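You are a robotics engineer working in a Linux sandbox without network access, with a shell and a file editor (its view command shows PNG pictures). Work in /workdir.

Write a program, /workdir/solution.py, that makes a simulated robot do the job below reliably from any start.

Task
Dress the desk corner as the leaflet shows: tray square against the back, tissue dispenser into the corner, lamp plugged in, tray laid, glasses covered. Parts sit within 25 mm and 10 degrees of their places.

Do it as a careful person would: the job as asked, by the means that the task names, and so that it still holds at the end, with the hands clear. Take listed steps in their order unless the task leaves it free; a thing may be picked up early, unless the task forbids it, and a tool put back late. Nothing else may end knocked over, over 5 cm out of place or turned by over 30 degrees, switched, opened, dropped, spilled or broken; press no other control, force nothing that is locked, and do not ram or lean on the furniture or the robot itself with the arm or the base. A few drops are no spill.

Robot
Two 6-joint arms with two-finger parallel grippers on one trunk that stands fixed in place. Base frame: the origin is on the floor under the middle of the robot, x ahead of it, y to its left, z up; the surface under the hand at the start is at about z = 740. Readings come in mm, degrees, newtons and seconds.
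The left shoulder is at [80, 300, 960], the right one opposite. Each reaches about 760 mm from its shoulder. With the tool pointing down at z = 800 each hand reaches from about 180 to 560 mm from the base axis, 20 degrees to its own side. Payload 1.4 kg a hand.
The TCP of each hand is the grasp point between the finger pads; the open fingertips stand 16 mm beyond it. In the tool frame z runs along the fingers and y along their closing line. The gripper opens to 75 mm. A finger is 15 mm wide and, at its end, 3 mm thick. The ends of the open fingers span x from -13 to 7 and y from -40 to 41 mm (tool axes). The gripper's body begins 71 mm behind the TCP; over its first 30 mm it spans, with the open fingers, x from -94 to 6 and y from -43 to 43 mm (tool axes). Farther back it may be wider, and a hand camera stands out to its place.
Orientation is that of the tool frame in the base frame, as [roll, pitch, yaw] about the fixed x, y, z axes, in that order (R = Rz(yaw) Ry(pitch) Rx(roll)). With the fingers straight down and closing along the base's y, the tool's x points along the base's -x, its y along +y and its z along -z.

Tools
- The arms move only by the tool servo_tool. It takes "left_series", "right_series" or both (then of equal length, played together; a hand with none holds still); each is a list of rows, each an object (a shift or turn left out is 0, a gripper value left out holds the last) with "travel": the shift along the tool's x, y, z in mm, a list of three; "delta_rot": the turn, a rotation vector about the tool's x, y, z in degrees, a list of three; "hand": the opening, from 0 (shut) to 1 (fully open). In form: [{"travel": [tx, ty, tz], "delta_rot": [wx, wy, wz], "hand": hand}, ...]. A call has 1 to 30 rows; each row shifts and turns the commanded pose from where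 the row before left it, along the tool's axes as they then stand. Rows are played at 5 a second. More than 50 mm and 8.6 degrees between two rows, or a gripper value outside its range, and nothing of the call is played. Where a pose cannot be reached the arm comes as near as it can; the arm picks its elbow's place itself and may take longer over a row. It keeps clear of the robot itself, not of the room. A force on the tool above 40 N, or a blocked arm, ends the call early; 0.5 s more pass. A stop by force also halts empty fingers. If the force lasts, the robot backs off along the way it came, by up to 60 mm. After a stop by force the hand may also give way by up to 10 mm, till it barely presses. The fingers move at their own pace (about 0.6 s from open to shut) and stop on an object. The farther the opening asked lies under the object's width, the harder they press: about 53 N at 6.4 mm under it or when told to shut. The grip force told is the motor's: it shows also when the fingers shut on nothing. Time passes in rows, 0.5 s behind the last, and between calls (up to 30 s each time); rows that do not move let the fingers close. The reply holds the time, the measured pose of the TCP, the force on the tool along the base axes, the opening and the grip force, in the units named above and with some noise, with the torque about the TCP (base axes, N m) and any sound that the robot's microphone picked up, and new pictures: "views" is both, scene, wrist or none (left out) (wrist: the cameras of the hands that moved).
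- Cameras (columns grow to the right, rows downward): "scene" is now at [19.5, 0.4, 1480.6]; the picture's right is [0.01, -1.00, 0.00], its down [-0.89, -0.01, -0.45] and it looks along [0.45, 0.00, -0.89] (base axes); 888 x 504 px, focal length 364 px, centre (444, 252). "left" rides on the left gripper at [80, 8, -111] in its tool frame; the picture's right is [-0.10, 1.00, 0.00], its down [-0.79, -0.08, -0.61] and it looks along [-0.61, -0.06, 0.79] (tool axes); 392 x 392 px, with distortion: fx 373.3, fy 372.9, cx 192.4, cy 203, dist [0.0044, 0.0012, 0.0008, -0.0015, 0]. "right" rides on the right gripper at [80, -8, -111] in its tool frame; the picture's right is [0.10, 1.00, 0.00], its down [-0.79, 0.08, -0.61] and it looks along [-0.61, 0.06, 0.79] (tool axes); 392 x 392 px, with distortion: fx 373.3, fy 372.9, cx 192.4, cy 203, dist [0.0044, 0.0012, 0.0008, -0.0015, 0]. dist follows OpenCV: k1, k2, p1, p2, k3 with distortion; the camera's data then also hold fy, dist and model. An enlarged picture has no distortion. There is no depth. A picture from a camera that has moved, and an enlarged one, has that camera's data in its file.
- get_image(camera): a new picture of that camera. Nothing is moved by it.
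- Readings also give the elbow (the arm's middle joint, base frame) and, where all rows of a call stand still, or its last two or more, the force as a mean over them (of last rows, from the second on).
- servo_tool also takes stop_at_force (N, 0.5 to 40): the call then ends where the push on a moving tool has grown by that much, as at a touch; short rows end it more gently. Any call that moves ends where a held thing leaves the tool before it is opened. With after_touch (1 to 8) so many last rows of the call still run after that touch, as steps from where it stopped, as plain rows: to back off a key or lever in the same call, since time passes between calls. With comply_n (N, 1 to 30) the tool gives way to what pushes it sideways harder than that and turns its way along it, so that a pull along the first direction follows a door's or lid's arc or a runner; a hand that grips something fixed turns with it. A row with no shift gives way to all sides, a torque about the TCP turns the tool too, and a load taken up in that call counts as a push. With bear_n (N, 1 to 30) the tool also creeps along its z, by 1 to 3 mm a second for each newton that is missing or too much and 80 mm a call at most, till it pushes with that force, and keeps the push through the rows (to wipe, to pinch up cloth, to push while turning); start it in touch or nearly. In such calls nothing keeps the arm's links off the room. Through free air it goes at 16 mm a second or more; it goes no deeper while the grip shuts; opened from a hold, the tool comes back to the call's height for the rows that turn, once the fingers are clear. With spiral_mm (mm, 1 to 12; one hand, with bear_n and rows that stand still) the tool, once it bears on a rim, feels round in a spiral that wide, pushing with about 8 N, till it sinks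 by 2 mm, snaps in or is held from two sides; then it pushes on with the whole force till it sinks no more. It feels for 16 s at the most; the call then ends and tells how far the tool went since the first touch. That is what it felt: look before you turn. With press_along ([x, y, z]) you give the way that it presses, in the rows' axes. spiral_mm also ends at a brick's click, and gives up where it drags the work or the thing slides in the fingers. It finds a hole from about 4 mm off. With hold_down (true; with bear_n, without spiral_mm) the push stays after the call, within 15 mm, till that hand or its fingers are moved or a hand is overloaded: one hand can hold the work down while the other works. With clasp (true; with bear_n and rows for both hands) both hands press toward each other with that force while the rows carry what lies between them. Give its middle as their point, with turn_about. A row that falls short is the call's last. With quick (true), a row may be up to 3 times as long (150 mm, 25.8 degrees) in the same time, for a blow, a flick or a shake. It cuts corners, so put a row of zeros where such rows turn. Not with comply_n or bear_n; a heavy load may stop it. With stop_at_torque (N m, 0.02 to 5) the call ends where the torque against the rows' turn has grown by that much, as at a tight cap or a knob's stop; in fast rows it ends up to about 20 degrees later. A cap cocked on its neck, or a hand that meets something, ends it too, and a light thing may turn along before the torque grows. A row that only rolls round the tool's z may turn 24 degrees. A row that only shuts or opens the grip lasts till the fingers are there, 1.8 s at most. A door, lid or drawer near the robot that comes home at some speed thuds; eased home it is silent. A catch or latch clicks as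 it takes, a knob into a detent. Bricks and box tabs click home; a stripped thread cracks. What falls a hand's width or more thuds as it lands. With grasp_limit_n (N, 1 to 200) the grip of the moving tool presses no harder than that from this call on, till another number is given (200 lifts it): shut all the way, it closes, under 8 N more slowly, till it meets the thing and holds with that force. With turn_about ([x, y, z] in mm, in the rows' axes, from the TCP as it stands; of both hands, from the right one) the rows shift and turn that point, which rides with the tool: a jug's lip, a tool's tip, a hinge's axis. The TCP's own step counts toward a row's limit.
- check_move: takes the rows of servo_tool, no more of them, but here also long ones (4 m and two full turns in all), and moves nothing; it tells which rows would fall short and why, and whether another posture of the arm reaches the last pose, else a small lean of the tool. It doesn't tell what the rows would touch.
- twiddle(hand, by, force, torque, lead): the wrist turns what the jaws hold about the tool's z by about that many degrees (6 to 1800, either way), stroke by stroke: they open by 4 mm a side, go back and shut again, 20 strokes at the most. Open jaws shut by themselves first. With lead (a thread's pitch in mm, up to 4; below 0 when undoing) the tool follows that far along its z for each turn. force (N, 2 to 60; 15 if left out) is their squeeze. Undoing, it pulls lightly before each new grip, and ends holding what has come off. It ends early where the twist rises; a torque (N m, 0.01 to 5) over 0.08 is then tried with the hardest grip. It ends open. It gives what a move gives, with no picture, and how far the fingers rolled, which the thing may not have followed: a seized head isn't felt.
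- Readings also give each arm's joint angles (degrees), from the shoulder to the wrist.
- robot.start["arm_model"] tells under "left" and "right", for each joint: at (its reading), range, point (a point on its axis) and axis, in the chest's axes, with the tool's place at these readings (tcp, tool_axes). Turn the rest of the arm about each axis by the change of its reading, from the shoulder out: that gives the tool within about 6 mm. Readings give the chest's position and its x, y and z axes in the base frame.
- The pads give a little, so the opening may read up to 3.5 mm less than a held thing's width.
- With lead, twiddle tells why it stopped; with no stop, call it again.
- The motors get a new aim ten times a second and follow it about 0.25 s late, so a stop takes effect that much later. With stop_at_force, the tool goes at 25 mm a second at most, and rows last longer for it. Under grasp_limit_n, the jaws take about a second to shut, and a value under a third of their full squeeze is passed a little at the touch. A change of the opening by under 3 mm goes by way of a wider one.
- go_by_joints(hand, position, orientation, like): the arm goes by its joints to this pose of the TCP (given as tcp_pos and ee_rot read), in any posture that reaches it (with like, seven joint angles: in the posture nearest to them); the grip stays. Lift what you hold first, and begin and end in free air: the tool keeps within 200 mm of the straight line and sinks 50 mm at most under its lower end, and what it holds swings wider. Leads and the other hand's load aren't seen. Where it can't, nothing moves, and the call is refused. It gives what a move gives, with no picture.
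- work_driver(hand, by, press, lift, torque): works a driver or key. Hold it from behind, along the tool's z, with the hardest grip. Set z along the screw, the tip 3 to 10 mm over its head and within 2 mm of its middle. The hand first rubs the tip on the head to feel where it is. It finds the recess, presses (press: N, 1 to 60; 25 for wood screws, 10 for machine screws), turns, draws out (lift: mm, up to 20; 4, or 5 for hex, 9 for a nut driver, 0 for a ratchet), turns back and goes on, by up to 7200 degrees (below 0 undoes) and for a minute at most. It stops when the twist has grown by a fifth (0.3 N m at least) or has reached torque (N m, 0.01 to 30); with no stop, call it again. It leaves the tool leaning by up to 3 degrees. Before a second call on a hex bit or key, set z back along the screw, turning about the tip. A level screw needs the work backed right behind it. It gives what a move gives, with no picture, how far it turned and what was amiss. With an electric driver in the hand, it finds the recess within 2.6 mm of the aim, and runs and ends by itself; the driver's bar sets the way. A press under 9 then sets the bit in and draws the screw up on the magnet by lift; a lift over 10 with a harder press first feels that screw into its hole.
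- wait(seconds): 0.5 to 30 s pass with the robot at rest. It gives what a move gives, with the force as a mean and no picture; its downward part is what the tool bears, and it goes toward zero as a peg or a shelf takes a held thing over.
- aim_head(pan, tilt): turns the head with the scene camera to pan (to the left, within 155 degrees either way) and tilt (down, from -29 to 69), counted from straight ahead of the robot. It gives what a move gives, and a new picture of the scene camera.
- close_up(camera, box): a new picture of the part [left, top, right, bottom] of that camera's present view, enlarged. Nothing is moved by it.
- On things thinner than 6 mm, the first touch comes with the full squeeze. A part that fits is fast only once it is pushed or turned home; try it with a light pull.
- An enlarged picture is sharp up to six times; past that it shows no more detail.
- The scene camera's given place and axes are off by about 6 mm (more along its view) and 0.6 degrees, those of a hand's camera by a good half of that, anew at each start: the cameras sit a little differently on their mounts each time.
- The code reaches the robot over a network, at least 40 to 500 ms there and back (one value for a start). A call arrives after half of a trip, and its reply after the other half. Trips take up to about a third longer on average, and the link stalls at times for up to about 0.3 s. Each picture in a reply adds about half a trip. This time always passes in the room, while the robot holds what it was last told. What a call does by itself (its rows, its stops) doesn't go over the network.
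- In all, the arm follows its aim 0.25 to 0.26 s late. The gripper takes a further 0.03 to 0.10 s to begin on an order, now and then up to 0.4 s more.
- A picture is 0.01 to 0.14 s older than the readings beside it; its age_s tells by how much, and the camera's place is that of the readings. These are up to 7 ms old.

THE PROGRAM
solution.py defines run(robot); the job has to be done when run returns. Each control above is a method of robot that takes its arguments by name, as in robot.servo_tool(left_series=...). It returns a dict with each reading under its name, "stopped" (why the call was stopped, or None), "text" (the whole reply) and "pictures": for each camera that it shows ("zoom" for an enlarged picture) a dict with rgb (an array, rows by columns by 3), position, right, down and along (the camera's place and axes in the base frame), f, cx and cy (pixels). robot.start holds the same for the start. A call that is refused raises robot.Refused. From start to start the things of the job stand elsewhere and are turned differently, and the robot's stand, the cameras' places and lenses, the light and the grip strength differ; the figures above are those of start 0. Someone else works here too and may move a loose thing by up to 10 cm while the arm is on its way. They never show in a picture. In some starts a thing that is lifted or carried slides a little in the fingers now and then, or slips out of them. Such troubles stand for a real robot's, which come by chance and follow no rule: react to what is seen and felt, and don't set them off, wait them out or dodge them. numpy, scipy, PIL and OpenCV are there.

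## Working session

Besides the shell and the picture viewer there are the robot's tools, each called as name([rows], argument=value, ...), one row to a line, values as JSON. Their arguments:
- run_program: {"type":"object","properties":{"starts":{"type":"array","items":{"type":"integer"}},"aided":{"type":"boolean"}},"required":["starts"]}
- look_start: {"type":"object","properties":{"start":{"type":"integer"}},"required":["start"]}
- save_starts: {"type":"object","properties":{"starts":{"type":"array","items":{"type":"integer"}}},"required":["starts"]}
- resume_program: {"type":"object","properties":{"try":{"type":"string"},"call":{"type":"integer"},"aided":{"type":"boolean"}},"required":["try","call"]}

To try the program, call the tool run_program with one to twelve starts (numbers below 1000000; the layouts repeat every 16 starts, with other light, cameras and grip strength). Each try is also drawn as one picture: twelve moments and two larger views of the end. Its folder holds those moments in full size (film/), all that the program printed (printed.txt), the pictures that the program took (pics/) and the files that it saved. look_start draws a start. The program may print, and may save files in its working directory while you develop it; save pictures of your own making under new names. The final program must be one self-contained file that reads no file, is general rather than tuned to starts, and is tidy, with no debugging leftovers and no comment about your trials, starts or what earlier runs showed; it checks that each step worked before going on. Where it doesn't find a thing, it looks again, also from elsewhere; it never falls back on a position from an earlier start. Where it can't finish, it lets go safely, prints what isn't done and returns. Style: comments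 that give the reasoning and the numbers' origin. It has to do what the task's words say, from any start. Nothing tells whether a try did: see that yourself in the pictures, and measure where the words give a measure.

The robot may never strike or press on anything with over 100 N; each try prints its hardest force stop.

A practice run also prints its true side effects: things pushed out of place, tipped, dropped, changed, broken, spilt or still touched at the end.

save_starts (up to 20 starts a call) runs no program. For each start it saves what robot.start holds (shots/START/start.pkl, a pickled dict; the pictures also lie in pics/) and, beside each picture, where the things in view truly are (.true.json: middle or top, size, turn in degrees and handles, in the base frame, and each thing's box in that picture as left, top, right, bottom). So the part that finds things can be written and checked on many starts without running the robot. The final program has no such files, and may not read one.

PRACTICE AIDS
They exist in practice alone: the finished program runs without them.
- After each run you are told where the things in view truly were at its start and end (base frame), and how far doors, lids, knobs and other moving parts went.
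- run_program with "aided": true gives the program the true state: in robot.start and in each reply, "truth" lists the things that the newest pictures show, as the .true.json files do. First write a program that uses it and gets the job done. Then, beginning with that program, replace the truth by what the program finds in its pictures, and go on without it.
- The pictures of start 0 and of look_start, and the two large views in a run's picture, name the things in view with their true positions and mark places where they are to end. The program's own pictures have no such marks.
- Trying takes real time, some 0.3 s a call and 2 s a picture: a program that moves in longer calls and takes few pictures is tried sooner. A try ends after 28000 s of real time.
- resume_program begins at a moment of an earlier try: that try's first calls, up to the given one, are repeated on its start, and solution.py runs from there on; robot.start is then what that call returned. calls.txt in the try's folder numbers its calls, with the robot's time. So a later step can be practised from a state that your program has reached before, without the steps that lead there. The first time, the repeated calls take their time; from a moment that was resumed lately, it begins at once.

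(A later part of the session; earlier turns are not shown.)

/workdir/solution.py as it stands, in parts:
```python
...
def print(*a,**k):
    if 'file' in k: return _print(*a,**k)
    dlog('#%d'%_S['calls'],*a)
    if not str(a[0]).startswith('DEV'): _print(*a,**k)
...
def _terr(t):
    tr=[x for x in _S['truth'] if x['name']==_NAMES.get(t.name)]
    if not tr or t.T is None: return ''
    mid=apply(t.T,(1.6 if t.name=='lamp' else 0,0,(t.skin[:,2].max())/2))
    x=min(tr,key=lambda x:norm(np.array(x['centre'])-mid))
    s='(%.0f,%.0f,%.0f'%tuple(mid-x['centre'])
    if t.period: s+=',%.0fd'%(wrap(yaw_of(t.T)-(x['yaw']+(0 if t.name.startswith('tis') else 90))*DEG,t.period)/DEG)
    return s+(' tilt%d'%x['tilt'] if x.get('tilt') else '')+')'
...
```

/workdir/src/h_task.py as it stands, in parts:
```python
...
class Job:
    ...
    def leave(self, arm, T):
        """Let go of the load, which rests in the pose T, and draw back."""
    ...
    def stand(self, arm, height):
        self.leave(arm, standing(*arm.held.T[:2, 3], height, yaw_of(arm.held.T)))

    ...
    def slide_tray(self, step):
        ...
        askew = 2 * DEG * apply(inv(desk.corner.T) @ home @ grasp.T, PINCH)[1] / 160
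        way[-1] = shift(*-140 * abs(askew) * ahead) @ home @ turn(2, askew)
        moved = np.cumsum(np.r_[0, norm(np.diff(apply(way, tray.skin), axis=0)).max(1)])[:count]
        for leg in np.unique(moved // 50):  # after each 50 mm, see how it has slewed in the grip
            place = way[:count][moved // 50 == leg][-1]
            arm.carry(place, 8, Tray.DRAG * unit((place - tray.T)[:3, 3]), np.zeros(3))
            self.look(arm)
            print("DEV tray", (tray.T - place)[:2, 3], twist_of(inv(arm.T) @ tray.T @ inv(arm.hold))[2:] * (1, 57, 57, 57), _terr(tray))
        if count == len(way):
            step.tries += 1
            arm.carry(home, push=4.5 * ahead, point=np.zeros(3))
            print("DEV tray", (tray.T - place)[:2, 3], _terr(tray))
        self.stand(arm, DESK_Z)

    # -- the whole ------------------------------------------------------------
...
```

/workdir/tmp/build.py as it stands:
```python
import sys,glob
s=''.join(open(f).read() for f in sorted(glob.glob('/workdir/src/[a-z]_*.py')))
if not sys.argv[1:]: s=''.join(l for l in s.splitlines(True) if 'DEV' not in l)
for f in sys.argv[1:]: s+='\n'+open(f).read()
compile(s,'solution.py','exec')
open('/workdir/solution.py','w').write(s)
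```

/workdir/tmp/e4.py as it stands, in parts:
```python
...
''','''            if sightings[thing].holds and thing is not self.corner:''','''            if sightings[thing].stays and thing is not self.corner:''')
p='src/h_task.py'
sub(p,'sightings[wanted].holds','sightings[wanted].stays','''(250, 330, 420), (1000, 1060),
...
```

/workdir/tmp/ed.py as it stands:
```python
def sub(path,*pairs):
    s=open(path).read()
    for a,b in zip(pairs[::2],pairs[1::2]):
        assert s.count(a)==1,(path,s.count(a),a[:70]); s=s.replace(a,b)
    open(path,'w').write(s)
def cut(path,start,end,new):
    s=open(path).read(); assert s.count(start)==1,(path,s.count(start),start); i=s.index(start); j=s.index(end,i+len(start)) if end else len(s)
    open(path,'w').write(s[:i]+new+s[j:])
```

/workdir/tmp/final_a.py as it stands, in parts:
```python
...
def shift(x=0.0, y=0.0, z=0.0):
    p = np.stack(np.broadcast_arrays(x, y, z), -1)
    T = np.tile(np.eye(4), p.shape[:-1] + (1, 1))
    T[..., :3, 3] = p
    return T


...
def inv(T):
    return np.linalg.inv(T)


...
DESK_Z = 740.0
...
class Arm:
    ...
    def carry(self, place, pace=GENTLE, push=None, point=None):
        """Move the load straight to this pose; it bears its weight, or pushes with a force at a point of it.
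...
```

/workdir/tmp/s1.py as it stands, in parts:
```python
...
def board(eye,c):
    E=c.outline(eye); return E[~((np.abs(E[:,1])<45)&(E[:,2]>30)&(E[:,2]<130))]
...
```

```bash
cd /workdir; for r in runs/060_*; do echo $r $(grep -c "DEV slide" $r/dev.txt) $(grep "DEV took tray" $r/dev.txt | awk '{print $5}'); done; grep -B6 -A3 "not caught" runs/060_start2020/dev.txt | cut -c1-220; grep -h "DEV took tray" runs/05[4-7]*/dev.txt | awk '{print $5}' | sort -n | tr '\n' ' '; grep -A40 "DEV slide" runs/060_start2004/dev.txt | cut -c1-200; grep -B6 -A6 "met something" runs/060_start2025/dev.txt | cut -c1-220
```

```text
runs/060_start2002 1 9.5
runs/060_start2004 2 12.5 12.0
runs/060_start2005 2 12.7 12.7
runs/060_start2007 1 12.2
runs/060_start2009 2 12.1 11.7
runs/060_start2011 1 11.8
runs/060_start2013 1 12.0
runs/060_start2020 2 0.0 11.5
runs/060_start2025 2 11.4 11.6
runs/060_start2036 1 12.6
#65 g016 l [589. 302. 948.] d [-0.  -0.   0.1] [ 0.  0. -0.] n76 sh0.76 u0.3 rem:1.0/0.8/0.8(-1,0,0,0d)
#65 seek 9 0.8s rem!(-1,-1,0,0d)
#65 DEV slide left 31 63 [ -0.7 159.5  24.5]
#68 g017 l [313. 319. 851.] d [-0.   0.9  0.7] [-0.2  0.1 -0.1] n42 sh0.92 u1.3 tra:1.0/0.9/0.3(1,-1,-0,0d)
#70 g018 l [337. 318. 808.] d [-0.3 -1.1 -0.7] [ 0.1 -0.1 -0.1] n23 sh0.61 u2.0 tra:0.2/0.6/0.2X(10,-67,-0,0d)
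#72 DEV took tray 0.0 [-0.2 -0.  -0.1]
#72 the tray was not caught
#82 seek 1 0.2s tra!(1,-2,0,-0d)
#82 s019 tra(1,-2,0,-0d) tis(-0,-1,0,0d) bot(-1,-2,1) bot(0,-3,0) lam(-0,-2,-0,-1d tilt90) cov(0,-2,1) cov(0,-3,1) rem- tum(0,-2,-0) tum(1,-2,-0)
#82 DEV slide left 31 189 [  -0.7 -159.5   24.5]
9.6 10.5 10.6 10.6 11.1 11.2 11.2 11.3 11.3 11.3 11.3 11.5 11.5 11.5 11.5 11.7 11.7 11.9 11.9 11.9 12.0 12.0 12.0 12.0 12.0 12.0 12.1 12.2 12.2 12.2 12.2 12.2 12.2 12.2 12.2 12.3 12.3 12.4 12.4 12.4 12.5 12.5 12.5 12.6 12.8 13.0 13.2 13.2 13.4 13.7 13.7 13.9 13.9 #72 DEV slide left 31 63 [ -0.7 159.5  24.5]
#75 g019 l [311. 317. 850.] d [0.4 0.7 0.4] [-0.   0.1 -0.1] n24 sh0.85 u1.0 tra:1.0/0.8/0.2(0,-1,-0,0d)
#77 g020 l [335. 318. 805.] d [0.3 0.4 0.4] [-0.   0.1 -0.1] n22 sh0.91 u1.0 tra:0.9/0.9/0.2(0,-1,-0,0d)
#82 DEV took tray 12.5 [-0.7  0.3  0.1]
#84 g021 l [361. 344. 764.] d [-0.  0.  0.] [-0.  0. -0.]  *tra:0.5/1.0/0.2X(3,1,0,0d)
#84 DEV tray [ 3.8 -1.8] [-0.1 -0.9  0.1  0.2] (3,1,0,0d)
#86 g022 l [365. 343. 764.] d [ 0.1  0.  -0. ] [ 0. -0.  0.]  *tra:1.0/1.0/0.1(3,-1,0,1d)
#86 DEV tray [-3.  -4.2] [ 0.1 -1.   0.4  0.2] (3,-1,0,1d)
#87 DEV tray [15.  -3.4] (12,0,0,4d)
#91 g023 l [325. 336. 850.] d [ 0.3 -0.5  0.5] [-0.1 -0.   0.1] n41 sh0.70 u1.0 tra:0.7/0.4/0.2X(12,0,0,4d)
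#98 s024 tra(5,-2,-0,-0d) tis(-0,-1,0,0d) bot(-1,-2,1) bot(-0,-3,1) lam(-0,-1,-0,-1d tilt90) cov(0,-2,1) cov(0,-3,1) rem- tum(0,-2,0) tum(1,-2,0)
#98 DEV slide right 31 123 [-129.    -0.7   24.5]
#102 g025 r [251. 135. 852.] d [-0.4 -1.2 -0.3] [0.4 0.2 0.1] n36 sh1.00 u1.2 tra:1.0/1.0/0.2(5,-2,-0,-0d)
#104 g026 r [252. 160. 807.] d [-0.1 -0.4 -0. ] [0.1 0.1 0.1] n32 sh0.94 u0.7 tra:1.0/0.9/0.2(5,-2,-0,-0d)
#109 DEV took tray 12.0 [-1.4  0.6 -0.4]
#111 g027 r [246. 189. 764.] d [ 0.  -0.1  0.5] [-0.  0. -0.]  *tra:1.0/0.8/0.1(-1,-0,-0,0d)
#111 DEV tray [-2.8 -0.8] [ 0.5 -0.2  0.2  0.1] (-1,-0,-0,0d)
#112 DEV tray [ 0.3 -0.4] (0,-2,0,-0d)
#116 g028 r [252. 140. 848.] d [-0.1  0.1  0.1] [-0.   0.1 -0.1] n37 sh1.00 u0.5 tra:1.0/1.0/0.3(1,-2,0,-0d)
#123 s029 tra(2,-2,-0,1d) tis(-0,-1,0,0d) bot(-1,-2,1) bot(0,-3,0) lam(-0,-1,-0,-1d tilt90) cov(0,-2,1) cov(0,-3,1) rem- tum(0,-2,0) tum(1,-2,0)
#123 Not done: the tissue dispenser, the lamp, the left bottle, the right bottle, the remote, the left tumbler, the right tumbler, the left cover, the right cover
#123 calls 123 cpu 24
#50 seek 1 0.2s rem?(3,3,0,-3d)
#52 g009 l [365. 557. 946.] d [-1.5 -0.1  0.1] [-0.1  0.1 -0.1] n166 sh0.86 u1.2 tis:1.0/0.8/0.2(0,0,-0,0d) lam:1.0/0.9/0.3(-0,1,-0,0d tilt90) rem:1.0/0.9/0.8(0,1,0,-1d)
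#52 seek 2 0.4s rem!(2,1,0,-1d)
#52 DEV move left tissue dispenser 1.6 [375.3 700.2 740. ] False 4
#56 g010 l [261. 307. 880.] d [-0.7 -0.5  0.8] [0.1 0.1 0. ] n109 sh0.98 u1.0 tis:1.0/1.0/0.6(-0,0,-0,0d) rem:0.8/1.0/0.3(1,1,0,-0d)
#58 g011 l [284. 326. 843.] d [ 0.1 -0.   0.1] [-0.   0.2  0. ] n93 sh0.98 u0.9 tis:1.0/1.0/0.5(0,0,-0,0d) rem:0.9/0.9/0.3(1,1,0,-0d)
#62 the fingers met something on the way to the tissue dispenser
#71 s012 tra(1,0,-1,-0d) tis(-0,0,-0,0d) bot(-0,-0,1) bot(0,0,1) lam(-0,1,-0,0d tilt90) cov(1,-0,1) cov(0,-0,0) rem(1,1,0,-0d) tum(0,0,-0) tum(-0,1,-0)
#71 DEV move left tissue dispenser 2.0 [375.3 700.2 740. ] False 3
#74 g013 l [280. 320. 891.] d [-0.5  0.2  0.4] [-0.1  0.1  0.1] n92 sh0.98 u0.6 tis:1.0/1.0/0.5(-0,0,-0,0d) rem:1.0/0.9/0.3(1,1,0,-0d)
#76 g014 l [298. 336. 849.] d [ 0.1  0.2 -0. ] [-0.1  0.1 -0. ] n88 sh0.99 u0.7 tis:1.0/1.0/0.4(-0,1,-0,0d) rem:1.0/1.0/0.3(1,1,0,-0d)
#81 DEV took tissue dispenser 28.9 [-0.3 -0.9  1.3]
#83 g015 l [318. 352. 842.] d [-0.7  0.4  0.1] [-0.   0.1 -0.2] n29 sh0.90 u0.3 *tis:1.0/1.0/0.3(-0,-0,-0,1d tilt1) rem:1.0/0.9/0.2(1,1,0,-0d)
```

```bash
cd /workdir; cat > tmp/p.py <<'E'
from ed import *
sub('src/h_task.py',
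'''        if count == len(way):
            step.tries += 1
            arm.carry(home, push=4.5 * ahead, point=np.zeros(3))
            print("DEV tray", (tray.T - place)[:2, 3], _terr(tray))
        self.stand(arm, DESK_Z)
''',
'''        if count < len(way):
            return self.stand(arm, DESK_Z)
        arm.carry(home, push=4.5 * ahead, point=np.zeros(3))
        step.tries += 1
        print("DEV tray", (tray.T - place)[:2, 3], _terr(tray))
        # The fingers may slide on along the rim, but the tray has stopped at the board.
        self.leave(arm, home @ shift(0, (inv(home) @ tray.T)[1, 3]))
''')
E
PYTHONPATH=tmp python3 tmp/p.py; python3 tmp/build.py; cp solution.py tmp/final_b.py; diff tmp/final_a.py solution.py; awk 'length>120' solution.py | wc -l; grep -c "DEV" solution.py; python3 -m pyflakes solution.py 2>&1 | head
```

```text
1683,1685c1683,1689
<         """Well inside the limits is wanted; once it was, or after three tries, inside them will do."""
<         thing = self.filled_by(0.85 if self.accepted or self.tries >= 3 else 0.4)
<         self.accepted = thing is not None and (thing.snapped or not isinstance(thing, Lamp))
---
>         """Well inside the limits is wanted; once it was, or after several tries, inside them will do."""
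>         lenient = self.accepted or self.tries >= 3 or self.rounds >= 7
>         thing = self.filled_by(0.85 if lenient else 0.4)
>         if isinstance(thing, Tray) and not lenient:  # its gap to the board hardly shows, so it must have been pushed
>             self.accepted = self.tries > 0 and abs(wrap(yaw_of(inv(self.home) @ thing.T), thing.period)) < DEG
>         else:
>             self.accepted = thing is not None and (thing.snapped or not isinstance(thing, Lamp))
2055a2060,2064
>         # The grip is too narrow to turn the tray against the board, so the back corner away from the hand,
>         # 140 mm from the middle, is brought in first; a plain push then closes the gap on the hand's side.
>         home, ahead = way[-1].copy(), desk.corner.T[:3, 0]
>         askew = 2 * DEG * apply(inv(desk.corner.T) @ home @ grasp.T, PINCH)[1] / 160
>         way[-1] = shift(*-140 * abs(askew) * ahead) @ home @ turn(2, askew)
2061,2064c2070,2075
<         if count == len(way):
<             step.tries += 1
<             arm.carry(way[-1], push=4.5 * desk.corner.T[:3, 0], point=np.zeros(3))  # the board squares it
<         self.stand(arm, DESK_Z)
---
>         if count < len(way):
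>             return self.stand(arm, DESK_Z)
>         arm.carry(home, push=4.5 * ahead, point=np.zeros(3))
>         step.tries += 1
>         # The fingers may slide on along the rim, but the tray has stopped at the board.
>         self.leave(arm, home @ shift(0, (inv(home) @ tray.T)[1, 3]))
0
0
python3.13: No module named pyflakes
```

run_program(starts=[700004,700005,700006,700007,700008,700009,700010,700011,700012,700013,700014,700015])

```text
start 700004: the program ran to its end; ended at 1100 s after 527 calls; force stops 0; side effects: none; picture: runs/061_start700004/film.png
truly, at the start (base frame, mm): guest tray middle [369.0, 161.0, 749.0], turned -88.0 degrees; tissue dispenser middle [274.0, 507.0, 769.0], turned 172.0 degrees; mini water bottle middle [308.0, -186.0, 808.0], turned 62.0 degrees; small tumbler middle [509.0, -61.0, 781.0], turned -14.0 degrees; glass cover middle [241.0, -72.0, 748.0], turned -87.0 degrees; mini water bottle middle [503.0, -201.0, 808.0], turned -132.0 degrees; small tumbler middle [409.0, -125.0, 781.0], turned -47.0 degrees; glass cover middle [209.0, -188.0, 748.0], turned -4.0 degrees; plug-in lamp middle [350.0, 695.0, 771.0], turned -88.0 degrees; leaflet middle [691.0, -192.0, 873.0], turned -93.0 degrees
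truly, at the end (base frame, mm): guest tray middle [376.0, 185.0, 749.0], turned -90.0 degrees; tissue dispenser middle [396.0, 526.0, 769.0], turned 180.0 degrees; mini water bottle middle [449.0, 296.0, 812.0], turned 122.0 degrees; small tumbler middle [334.0, 89.0, 785.0], turned -32.0 degrees; glass cover middle [330.0, 296.0, 820.0], turned 17.0 degrees; mini water bottle middle [447.0, 87.0, 812.0], turned -117.0 degrees; small tumbler middle [331.0, 296.0, 785.0], turned -2.0 degrees; glass cover middle [335.0, 88.0, 820.0], turned 9.0 degrees; television handset middle [358.0, 190.0, 753.0], turned -90.0 degrees; plug-in lamp middle [488.0, 190.0, 825.0], turned -90.0 degrees
the tissue dispenser is not where it was
the cover does not go over the glass
The desk corner is dressed.

start 700005: the program ran to its end; ended at 856 s after 460 calls; force stops 0; side effects: none; picture: runs/061_start700005/film.png
truly, at the start (base frame, mm): guest tray middle [388.0, -51.0, 749.0], turned -3.0 degrees; tissue dispenser middle [415.0, 240.0, 769.0], turned 168.0 degrees; mini water bottle middle [425.0, -257.0, 808.0], turned 17.0 degrees; small tumbler middle [353.0, -365.0, 781.0], turned -23.0 degrees; glass cover middle [305.0, -270.0, 748.0], turned -161.0 degrees; mini water bottle middle [535.0, -365.0, 808.0], turned -100.0 degrees; small tumbler middle [537.0, -462.0, 781.0], turned 3.0 degrees; glass cover middle [262.0, -389.0, 748.0], turned 87.0 degrees; television handset middle [489.0, 545.0, 749.0], turned -117.0 degrees; plug-in lamp middle [352.0, 396.0, 771.0], turned -67.0 degrees
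truly, at the end (base frame, mm): guest tray middle [426.0, -9.0, 749.0], turned -90.0 degrees; tissue dispenser middle [446.0, 326.0, 769.0], turned 180.0 degrees; mini water bottle middle [497.0, -115.0, 812.0], turned 17.0 degrees; small tumbler middle [380.0, 95.0, 785.0], turned 37.0 degrees; glass cover middle [378.0, -115.0, 820.0], turned -146.0 degrees; mini water bottle middle [497.0, 96.0, 812.0], turned -55.0 degrees; small tumbler middle [379.0, -114.0, 785.0], turned 33.0 degrees; glass cover middle [379.0, 95.0, 820.0], turned 57.0 degrees; television handset middle [410.0, -10.0, 753.0], turned -90.0 degrees; plug-in lamp middle [537.0, -10.0, 825.0], turned -89.0 degrees
The desk corner is dressed.

start 700006: the program ran to its end; ended at 867 s after 451 calls; force stops 0; side effects: none; picture: runs/061_start700006/film.png
truly, at the start (base frame, mm): guest tray middle [491.0, -58.0, 749.0], turned -104.0 degrees; tissue dispenser middle [500.0, 226.0, 769.0], turned -11.0 degrees; mini water bottle middle [532.0, -463.0, 808.0], turned 178.0 degrees; small tumbler middle [525.0, -297.0, 781.0], turned -76.0 degrees; glass cover middle [395.0, -378.0, 748.0], turned -109.0 degrees; mini water bottle middle [623.0, -414.0, 808.0], turned 161.0 degrees; small tumbler middle [514.0, -386.0, 781.0], turned -178.0 degrees; glass cover middle [512.0, -546.0, 748.0], turned 72.0 degrees; television handset middle [521.0, 469.0, 749.0], turned 127.0 degrees; plug-in lamp middle [383.0, 421.0, 771.0], turned -100.0 degrees
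truly, at the end (base frame, mm): guest tray middle [526.0, -60.0, 749.0], turned -90.0 degrees; tissue dispenser middle [546.0, 275.0, 769.0], turned 0.0 degrees; mini water bottle middle [598.0, 46.0, 812.0], turned -106.0 degrees; small tumbler middle [480.0, 46.0, 785.0], turned -76.0 degrees; glass cover middle [480.0, 46.0, 820.0], turned 147.0 degrees; mini water bottle middle [598.0, -164.0, 812.0], turned -169.0 degrees; small tumbler middle [480.0, -164.0, 785.0], turned -148.0 degrees; glass cover middle [479.0, -163.0, 820.0], turned 117.0 degrees; television handset middle [507.0, -62.0, 753.0], turned -90.0 degrees; plug-in lamp middle [638.0, -60.0, 825.0], turned -90.0 degrees
The desk corner is dressed.

start 700007: the program ran to its end; ended at 752 s after 403 calls; force stops 0; side effects: none; picture: runs/061_start700007/film.png
truly, at the start (base frame, mm): guest tray middle [461.0, -4.0, 749.0], turned -86.0 degrees; tissue dispenser middle [410.0, 266.0, 769.0], turned -6.0 degrees; mini water bottle middle [422.0, -263.0, 808.0], turned -46.0 degrees; small tumbler middle [572.0, -278.0, 781.0], turned -147.0 degrees; glass cover middle [320.0, -305.0, 748.0], turned -116.0 degrees; mini water bottle middle [450.0, -479.0, 808.0], turned -89.0 degrees; small tumbler middle [464.0, -402.0, 781.0], turned -76.0 degrees; glass cover middle [315.0, -436.0, 748.0], turned 176.0 degrees; television handset middle [456.0, 550.0, 749.0], turned -76.0 degrees; plug-in lamp middle [337.0, 451.0, 771.0], turned -90.0 degrees
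truly, at the end (base frame, mm): guest tray middle [476.0, -10.0, 749.0], turned -90.0 degrees; tissue dispenser middle [496.0, 326.0, 769.0], turned 0.0 degrees; mini water bottle middle [546.0, 96.0, 812.0], turned -16.0 degrees; small tumbler middle [429.0, -115.0, 785.0], turned -162.0 degrees; glass cover middle [428.0, -114.0, 820.0], turned -101.0 degrees; mini water bottle middle [547.0, -114.0, 812.0], turned -29.0 degrees; small tumbler middle [431.0, 96.0, 785.0], turned -16.0 degrees; glass cover middle [430.0, 96.0, 820.0], turned -93.0 degrees; television handset middle [460.0, -10.0, 753.0], turned -90.0 degrees; plug-in lamp middle [588.0, -10.0, 825.0], turned -89.0 degrees
the remote is not where it was
The desk corner is dressed.

start 700008: the program ran to its end; ended at 880 s after 423 calls; force stops 0; side effects: none; picture: runs/061_start700008/film.png
truly, at the start (base frame, mm): guest tray middle [403.0, 30.0, 749.0], turned 83.0 degrees; tissue dispenser middle [363.0, 349.0, 769.0], turned -3.0 degrees; mini water bottle middle [540.0, -239.0, 808.0], turned -99.0 degrees; small tumbler middle [370.0, -202.0, 781.0], turned -115.0 degrees; glass cover middle [381.0, -328.0, 748.0], turned -81.0 degrees; mini water bottle middle [490.0, -321.0, 808.0], turned -152.0 degrees; small tumbler middle [549.0, -430.0, 781.0], turned -10.0 degrees; glass cover middle [399.0, -421.0, 748.0], turned -4.0 degrees; television handset middle [410.0, 529.0, 749.0], turned 65.0 degrees; plug-in lamp middle [241.0, 492.0, 771.0], turned -90.0 degrees
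truly, at the end (base frame, mm): guest tray middle [427.0, 41.0, 749.0], turned 90.0 degrees; tissue dispenser middle [446.0, 375.0, 769.0], turned 0.0 degrees; mini water bottle middle [498.0, -63.0, 812.0], turned -99.0 degrees; small tumbler middle [380.0, -64.0, 785.0], turned -55.0 degrees; glass cover middle [382.0, 150.0, 820.0], turned -168.0 degrees; mini water bottle middle [497.0, 147.0, 812.0], turned -122.0 degrees; small tumbler middle [382.0, 149.0, 785.0], turned 64.0 degrees; glass cover middle [379.0, -65.0, 820.0], turned 71.0 degrees; television handset middle [411.0, 41.0, 753.0], turned -90.0 degrees; plug-in lamp middle [537.0, 40.0, 825.0], turned -91.0 degrees
The desk corner is dressed.

start 700009: the program ran to its end; ended at 1073 s after 502 calls; force stops 0; side effects: none; picture: runs/061_start700009/film.png
truly, at the start (base frame, mm): guest tray middle [328.0, 58.0, 749.0], turned 8.0 degrees; tissue dispenser middle [312.0, 349.0, 769.0], turned 38.0 degrees; mini water bottle middle [283.0, -262.0, 808.0], turned -1.0 degrees; small tumbler middle [365.0, -261.0, 781.0], turned 97.0 degrees; glass cover middle [300.0, -172.0, 748.0], turned -126.0 degrees; mini water bottle middle [408.0, -149.0, 808.0], turned 120.0 degrees; small tumbler middle [256.0, -397.0, 781.0], turned -66.0 degrees; glass cover middle [210.0, -306.0, 748.0], turned -177.0 degrees; television handset middle [431.0, 547.0, 749.0], turned 102.0 degrees; plug-in lamp middle [242.0, 578.0, 771.0], turned -108.0 degrees
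truly, at the end (base frame, mm): guest tray middle [376.0, 86.0, 749.0], turned 90.0 degrees; tissue dispenser middle [396.0, 425.0, 769.0], turned 0.0 degrees; mini water bottle middle [447.0, -15.0, 812.0], turned -31.0 degrees; small tumbler middle [333.0, 201.0, 785.0], turned 141.0 degrees; glass cover middle [333.0, 201.0, 820.0], turned -81.0 degrees; mini water bottle middle [448.0, 194.0, 812.0], turned 151.0 degrees; small tumbler middle [330.0, -14.0, 785.0], turned 39.0 degrees; glass cover middle [330.0, -15.0, 820.0], turned -57.0 degrees; television handset middle [359.0, 91.0, 753.0], turned -90.0 degrees; plug-in lamp middle [488.0, 90.0, 825.0], turned -90.0 degrees
The desk corner is dressed.

start 700010: the program ran to its end; ended at 1066 s after 453 calls; force stops 0; side effects: none; picture: runs/061_start700010/film.png
truly, at the start (base frame, mm): guest tray middle [412.0, 54.0, 749.0], turned -93.0 degrees; tissue dispenser middle [367.0, 330.0, 769.0], turned 172.0 degrees; mini water bottle middle [485.0, -287.0, 808.0], turned -25.0 degrees; small tumbler middle [519.0, -420.0, 781.0], turned -9.0 degrees; glass cover middle [257.0, -202.0, 748.0], turned 139.0 degrees; mini water bottle middle [381.0, -426.0, 808.0], turned -75.0 degrees; small tumbler middle [294.0, -431.0, 781.0], turned 17.0 degrees; glass cover middle [358.0, -249.0, 748.0], turned -179.0 degrees; television handset middle [550.0, 539.0, 749.0], turned 88.0 degrees; plug-in lamp middle [338.0, 495.0, 771.0], turned -52.0 degrees
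truly, at the end (base frame, mm): guest tray middle [426.0, 42.0, 749.0], turned -90.0 degrees; tissue dispenser middle [446.0, 376.0, 769.0], turned 180.0 degrees; mini water bottle middle [498.0, -65.0, 812.0], turned -25.0 degrees; small tumbler middle [380.0, 146.0, 785.0], turned 66.0 degrees; glass cover middle [380.0, -63.0, 820.0], turned 139.0 degrees; mini water bottle middle [496.0, 147.0, 812.0], turned -15.0 degrees; small tumbler middle [379.0, -64.0, 785.0], turned 108.0 degrees; glass cover middle [380.0, 146.0, 820.0], turned -13.0 degrees; television handset middle [410.0, 40.0, 753.0], turned -90.0 degrees; plug-in lamp middle [538.0, 40.0, 825.0], turned -90.0 degrees
the tray was not caught
The desk corner is dressed.

start 700011: the program ran to its end; ended at 934 s after 459 calls; force stops 0; side effects: none; picture: runs/061_start700011/film.png
truly, at the start (base frame, mm): guest tray middle [327.0, -9.0, 749.0], turned -97.0 degrees; tissue dispenser middle [384.0, 288.0, 769.0], turned 151.0 degrees; mini water bottle middle [451.0, -437.0, 808.0], turned 155.0 degrees; small tumbler middle [349.0, -280.0, 781.0], turned 135.0 degrees; glass cover middle [222.0, -265.0, 748.0], turned 8.0 degrees; mini water bottle middle [581.0, -150.0, 808.0], turned 110.0 degrees; small tumbler middle [355.0, -446.0, 781.0], turned -109.0 degrees; glass cover middle [259.0, -374.0, 748.0], turned 153.0 degrees; television handset middle [463.0, 493.0, 749.0], turned 76.0 degrees; plug-in lamp middle [219.0, 463.0, 771.0], turned -116.0 degrees
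truly, at the end (base frame, mm): guest tray middle [376.0, -15.0, 749.0], turned -90.0 degrees; tissue dispenser middle [396.0, 326.0, 769.0], turned 180.0 degrees; mini water bottle middle [450.0, 97.0, 812.0], turned -160.0 degrees; small tumbler middle [330.0, 95.0, 785.0], turned -165.0 degrees; glass cover middle [329.0, -116.0, 820.0], turned 23.0 degrees; mini water bottle middle [447.0, -115.0, 812.0], turned 140.0 degrees; small tumbler middle [330.0, -115.0, 785.0], turned -63.0 degrees; glass cover middle [329.0, 95.0, 820.0], turned -41.0 degrees; television handset middle [361.0, -10.0, 753.0], turned -90.0 degrees; plug-in lamp middle [488.0, -10.0, 825.0], turned -89.0 degrees
the remote is not where it was
The desk corner is dressed.

start 700012: the program ran to its end; ended at 807 s after 408 calls; force stops 0; side effects: none; picture: runs/061_start700012/film.png
truly, at the start (base frame, mm): guest tray middle [413.0, -7.0, 749.0], turned -96.0 degrees; tissue dispenser middle [394.0, 272.0, 769.0], turned -10.0 degrees; mini water bottle middle [489.0, -287.0, 808.0], turned 166.0 degrees; small tumbler middle [474.0, -362.0, 781.0], turned 5.0 degrees; glass cover middle [367.0, -246.0, 748.0], turned 9.0 degrees; mini water bottle middle [442.0, -434.0, 808.0], turned -83.0 degrees; small tumbler middle [280.0, -456.0, 781.0], turned 41.0 degrees; glass cover middle [369.0, -339.0, 748.0], turned -75.0 degrees; television handset middle [509.0, 489.0, 749.0], turned -46.0 degrees; plug-in lamp middle [270.0, 421.0, 771.0], turned -58.0 degrees
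truly, at the end (base frame, mm): guest tray middle [426.0, -10.0, 749.0], turned -90.0 degrees; tissue dispenser middle [446.0, 326.0, 769.0], turned 0.0 degrees; mini water bottle middle [497.0, 97.0, 812.0], turned 151.0 degrees; small tumbler middle [380.0, 95.0, 785.0], turned 98.0 degrees; glass cover middle [379.0, -114.0, 820.0], turned 10.0 degrees; mini water bottle middle [498.0, -114.0, 812.0], turned -113.0 degrees; small tumbler middle [380.0, -114.0, 785.0], turned 145.0 degrees; glass cover middle [379.0, 95.0, 820.0], turned 0.0 degrees; television handset middle [412.0, -9.0, 753.0], turned -90.0 degrees; plug-in lamp middle [537.0, -10.0, 825.0], turned -91.0 degrees
The desk corner is dressed.

start 700013: the program ran to its end; ended at 820 s after 424 calls; force stops 0; side effects: none; picture: runs/061_start700013/film.png
truly, at the start (base frame, mm): guest tray middle [327.0, 69.0, 749.0], turned -95.0 degrees; tissue dispenser middle [368.0, 365.0, 769.0], turned -12.0 degrees; mini water bottle middle [426.0, -165.0, 808.0], turned -67.0 degrees; small tumbler middle [291.0, -353.0, 781.0], turned 57.0 degrees; glass cover middle [253.0, -173.0, 748.0], turned 26.0 degrees; mini water bottle middle [393.0, -256.0, 808.0], turned 119.0 degrees; small tumbler middle [486.0, -249.0, 781.0], turned -92.0 degrees; glass cover middle [225.0, -264.0, 748.0], turned -90.0 degrees; television handset middle [577.0, 601.0, 749.0], turned -169.0 degrees; plug-in lamp middle [355.0, 612.0, 771.0], turned -89.0 degrees; leaflet middle [692.0, -260.0, 873.0], turned -82.0 degrees
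truly, at the end (base frame, mm): guest tray middle [376.0, 88.0, 749.0], turned -90.0 degrees; tissue dispenser middle [396.0, 426.0, 769.0], turned 0.0 degrees; mini water bottle middle [450.0, 195.0, 812.0], turned -37.0 degrees; small tumbler middle [329.0, -14.0, 785.0], turned 147.0 degrees; glass cover middle [329.0, 196.0, 820.0], turned 70.0 degrees; mini water bottle middle [448.0, -13.0, 812.0], turned 104.0 degrees; small tumbler middle [330.0, 196.0, 785.0], turned -47.0 degrees; glass cover middle [328.0, -14.0, 820.0], turned -30.0 degrees; television handset middle [359.0, 91.0, 753.0], turned -90.0 degrees; plug-in lamp middle [488.0, 90.0, 825.0], turned -90.0 degrees
The desk corner is dressed.

start 700014: the program ran to its end; ended at 817 s after 420 calls; force stops 0; side effects: none; picture: runs/061_start700014/film.png
truly, at the start (base frame, mm): guest tray middle [347.0, -18.0, 749.0], turned -97.0 degrees; tissue dispenser middle [381.0, 260.0, 769.0], turned 6.0 degrees; mini water bottle middle [495.0, -464.0, 808.0], turned -78.0 degrees; small tumbler middle [430.0, -274.0, 781.0], turned 136.0 degrees; glass cover middle [238.0, -294.0, 748.0], turned -61.0 degrees; mini water bottle middle [398.0, -464.0, 808.0], turned -66.0 degrees; small tumbler middle [275.0, -543.0, 781.0], turned -47.0 degrees; glass cover middle [338.0, -352.0, 748.0], turned -75.0 degrees; television handset middle [462.0, 454.0, 749.0], turned -160.0 degrees; plug-in lamp middle [202.0, 417.0, 771.0], turned -106.0 degrees; leaflet middle [669.0, -390.0, 873.0], turned -88.0 degrees
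truly, at the end (base frame, mm): guest tray middle [376.0, -65.0, 749.0], turned -90.0 degrees; tissue dispenser middle [396.0, 276.0, 769.0], turned 0.0 degrees; mini water bottle middle [447.0, -164.0, 812.0], turned -63.0 degrees; small tumbler middle [328.0, -165.0, 785.0], turned 166.0 degrees; glass cover middle [327.0, -166.0, 820.0], turned 43.0 degrees; mini water bottle middle [441.0, 41.0, 812.0], turned -37.0 degrees; small tumbler middle [329.0, 46.0, 785.0], turned 74.0 degrees; glass cover middle [328.0, 46.0, 820.0], turned -44.0 degrees; television handset middle [358.0, -57.0, 753.0], turned -90.0 degrees; plug-in lamp middle [488.0, -60.0, 825.0], turned -91.0 degrees
The desk corner is dressed.

start 700015: the program ran to its end; ended at 816 s after 405 calls; force stops 0; side effects: none; picture: runs/061_start700015/film.png
truly, at the start (base frame, mm): guest tray middle [441.0, 1.0, 749.0], turned 91.0 degrees; tissue dispenser middle [428.0, 278.0, 769.0], turned -176.0 degrees; mini water bottle middle [541.0, -280.0, 808.0], turned -20.0 degrees; small tumbler middle [404.0, -518.0, 781.0], turned -113.0 degrees; glass cover middle [351.0, -252.0, 748.0], turned -92.0 degrees; mini water bottle middle [449.0, -408.0, 808.0], turned -8.0 degrees; small tumbler middle [443.0, -266.0, 781.0], turned -171.0 degrees; glass cover middle [322.0, -333.0, 748.0], turned 4.0 degrees; television handset middle [512.0, 483.0, 749.0], turned -109.0 degrees; plug-in lamp middle [330.0, 453.0, 771.0], turned -91.0 degrees
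truly, at the end (base frame, mm): guest tray middle [476.0, -8.0, 749.0], turned 90.0 degrees; tissue dispenser middle [496.0, 326.0, 769.0], turned 180.0 degrees; mini water bottle middle [547.0, -114.0, 812.0], turned -35.0 degrees; small tumbler middle [430.0, 95.0, 785.0], turned -38.0 degrees; glass cover middle [427.0, -116.0, 820.0], turned -93.0 degrees; mini water bottle middle [546.0, 96.0, 812.0], turned 52.0 degrees; small tumbler middle [429.0, -115.0, 785.0], turned -156.0 degrees; glass cover middle [430.0, 95.0, 820.0], turned -176.0 degrees; television handset middle [457.0, -8.0, 753.0], turned -90.0 degrees; plug-in lamp middle [588.0, -10.0, 825.0], turned -90.0 degrees
the cover is not where it was
The desk corner is dressed.
```

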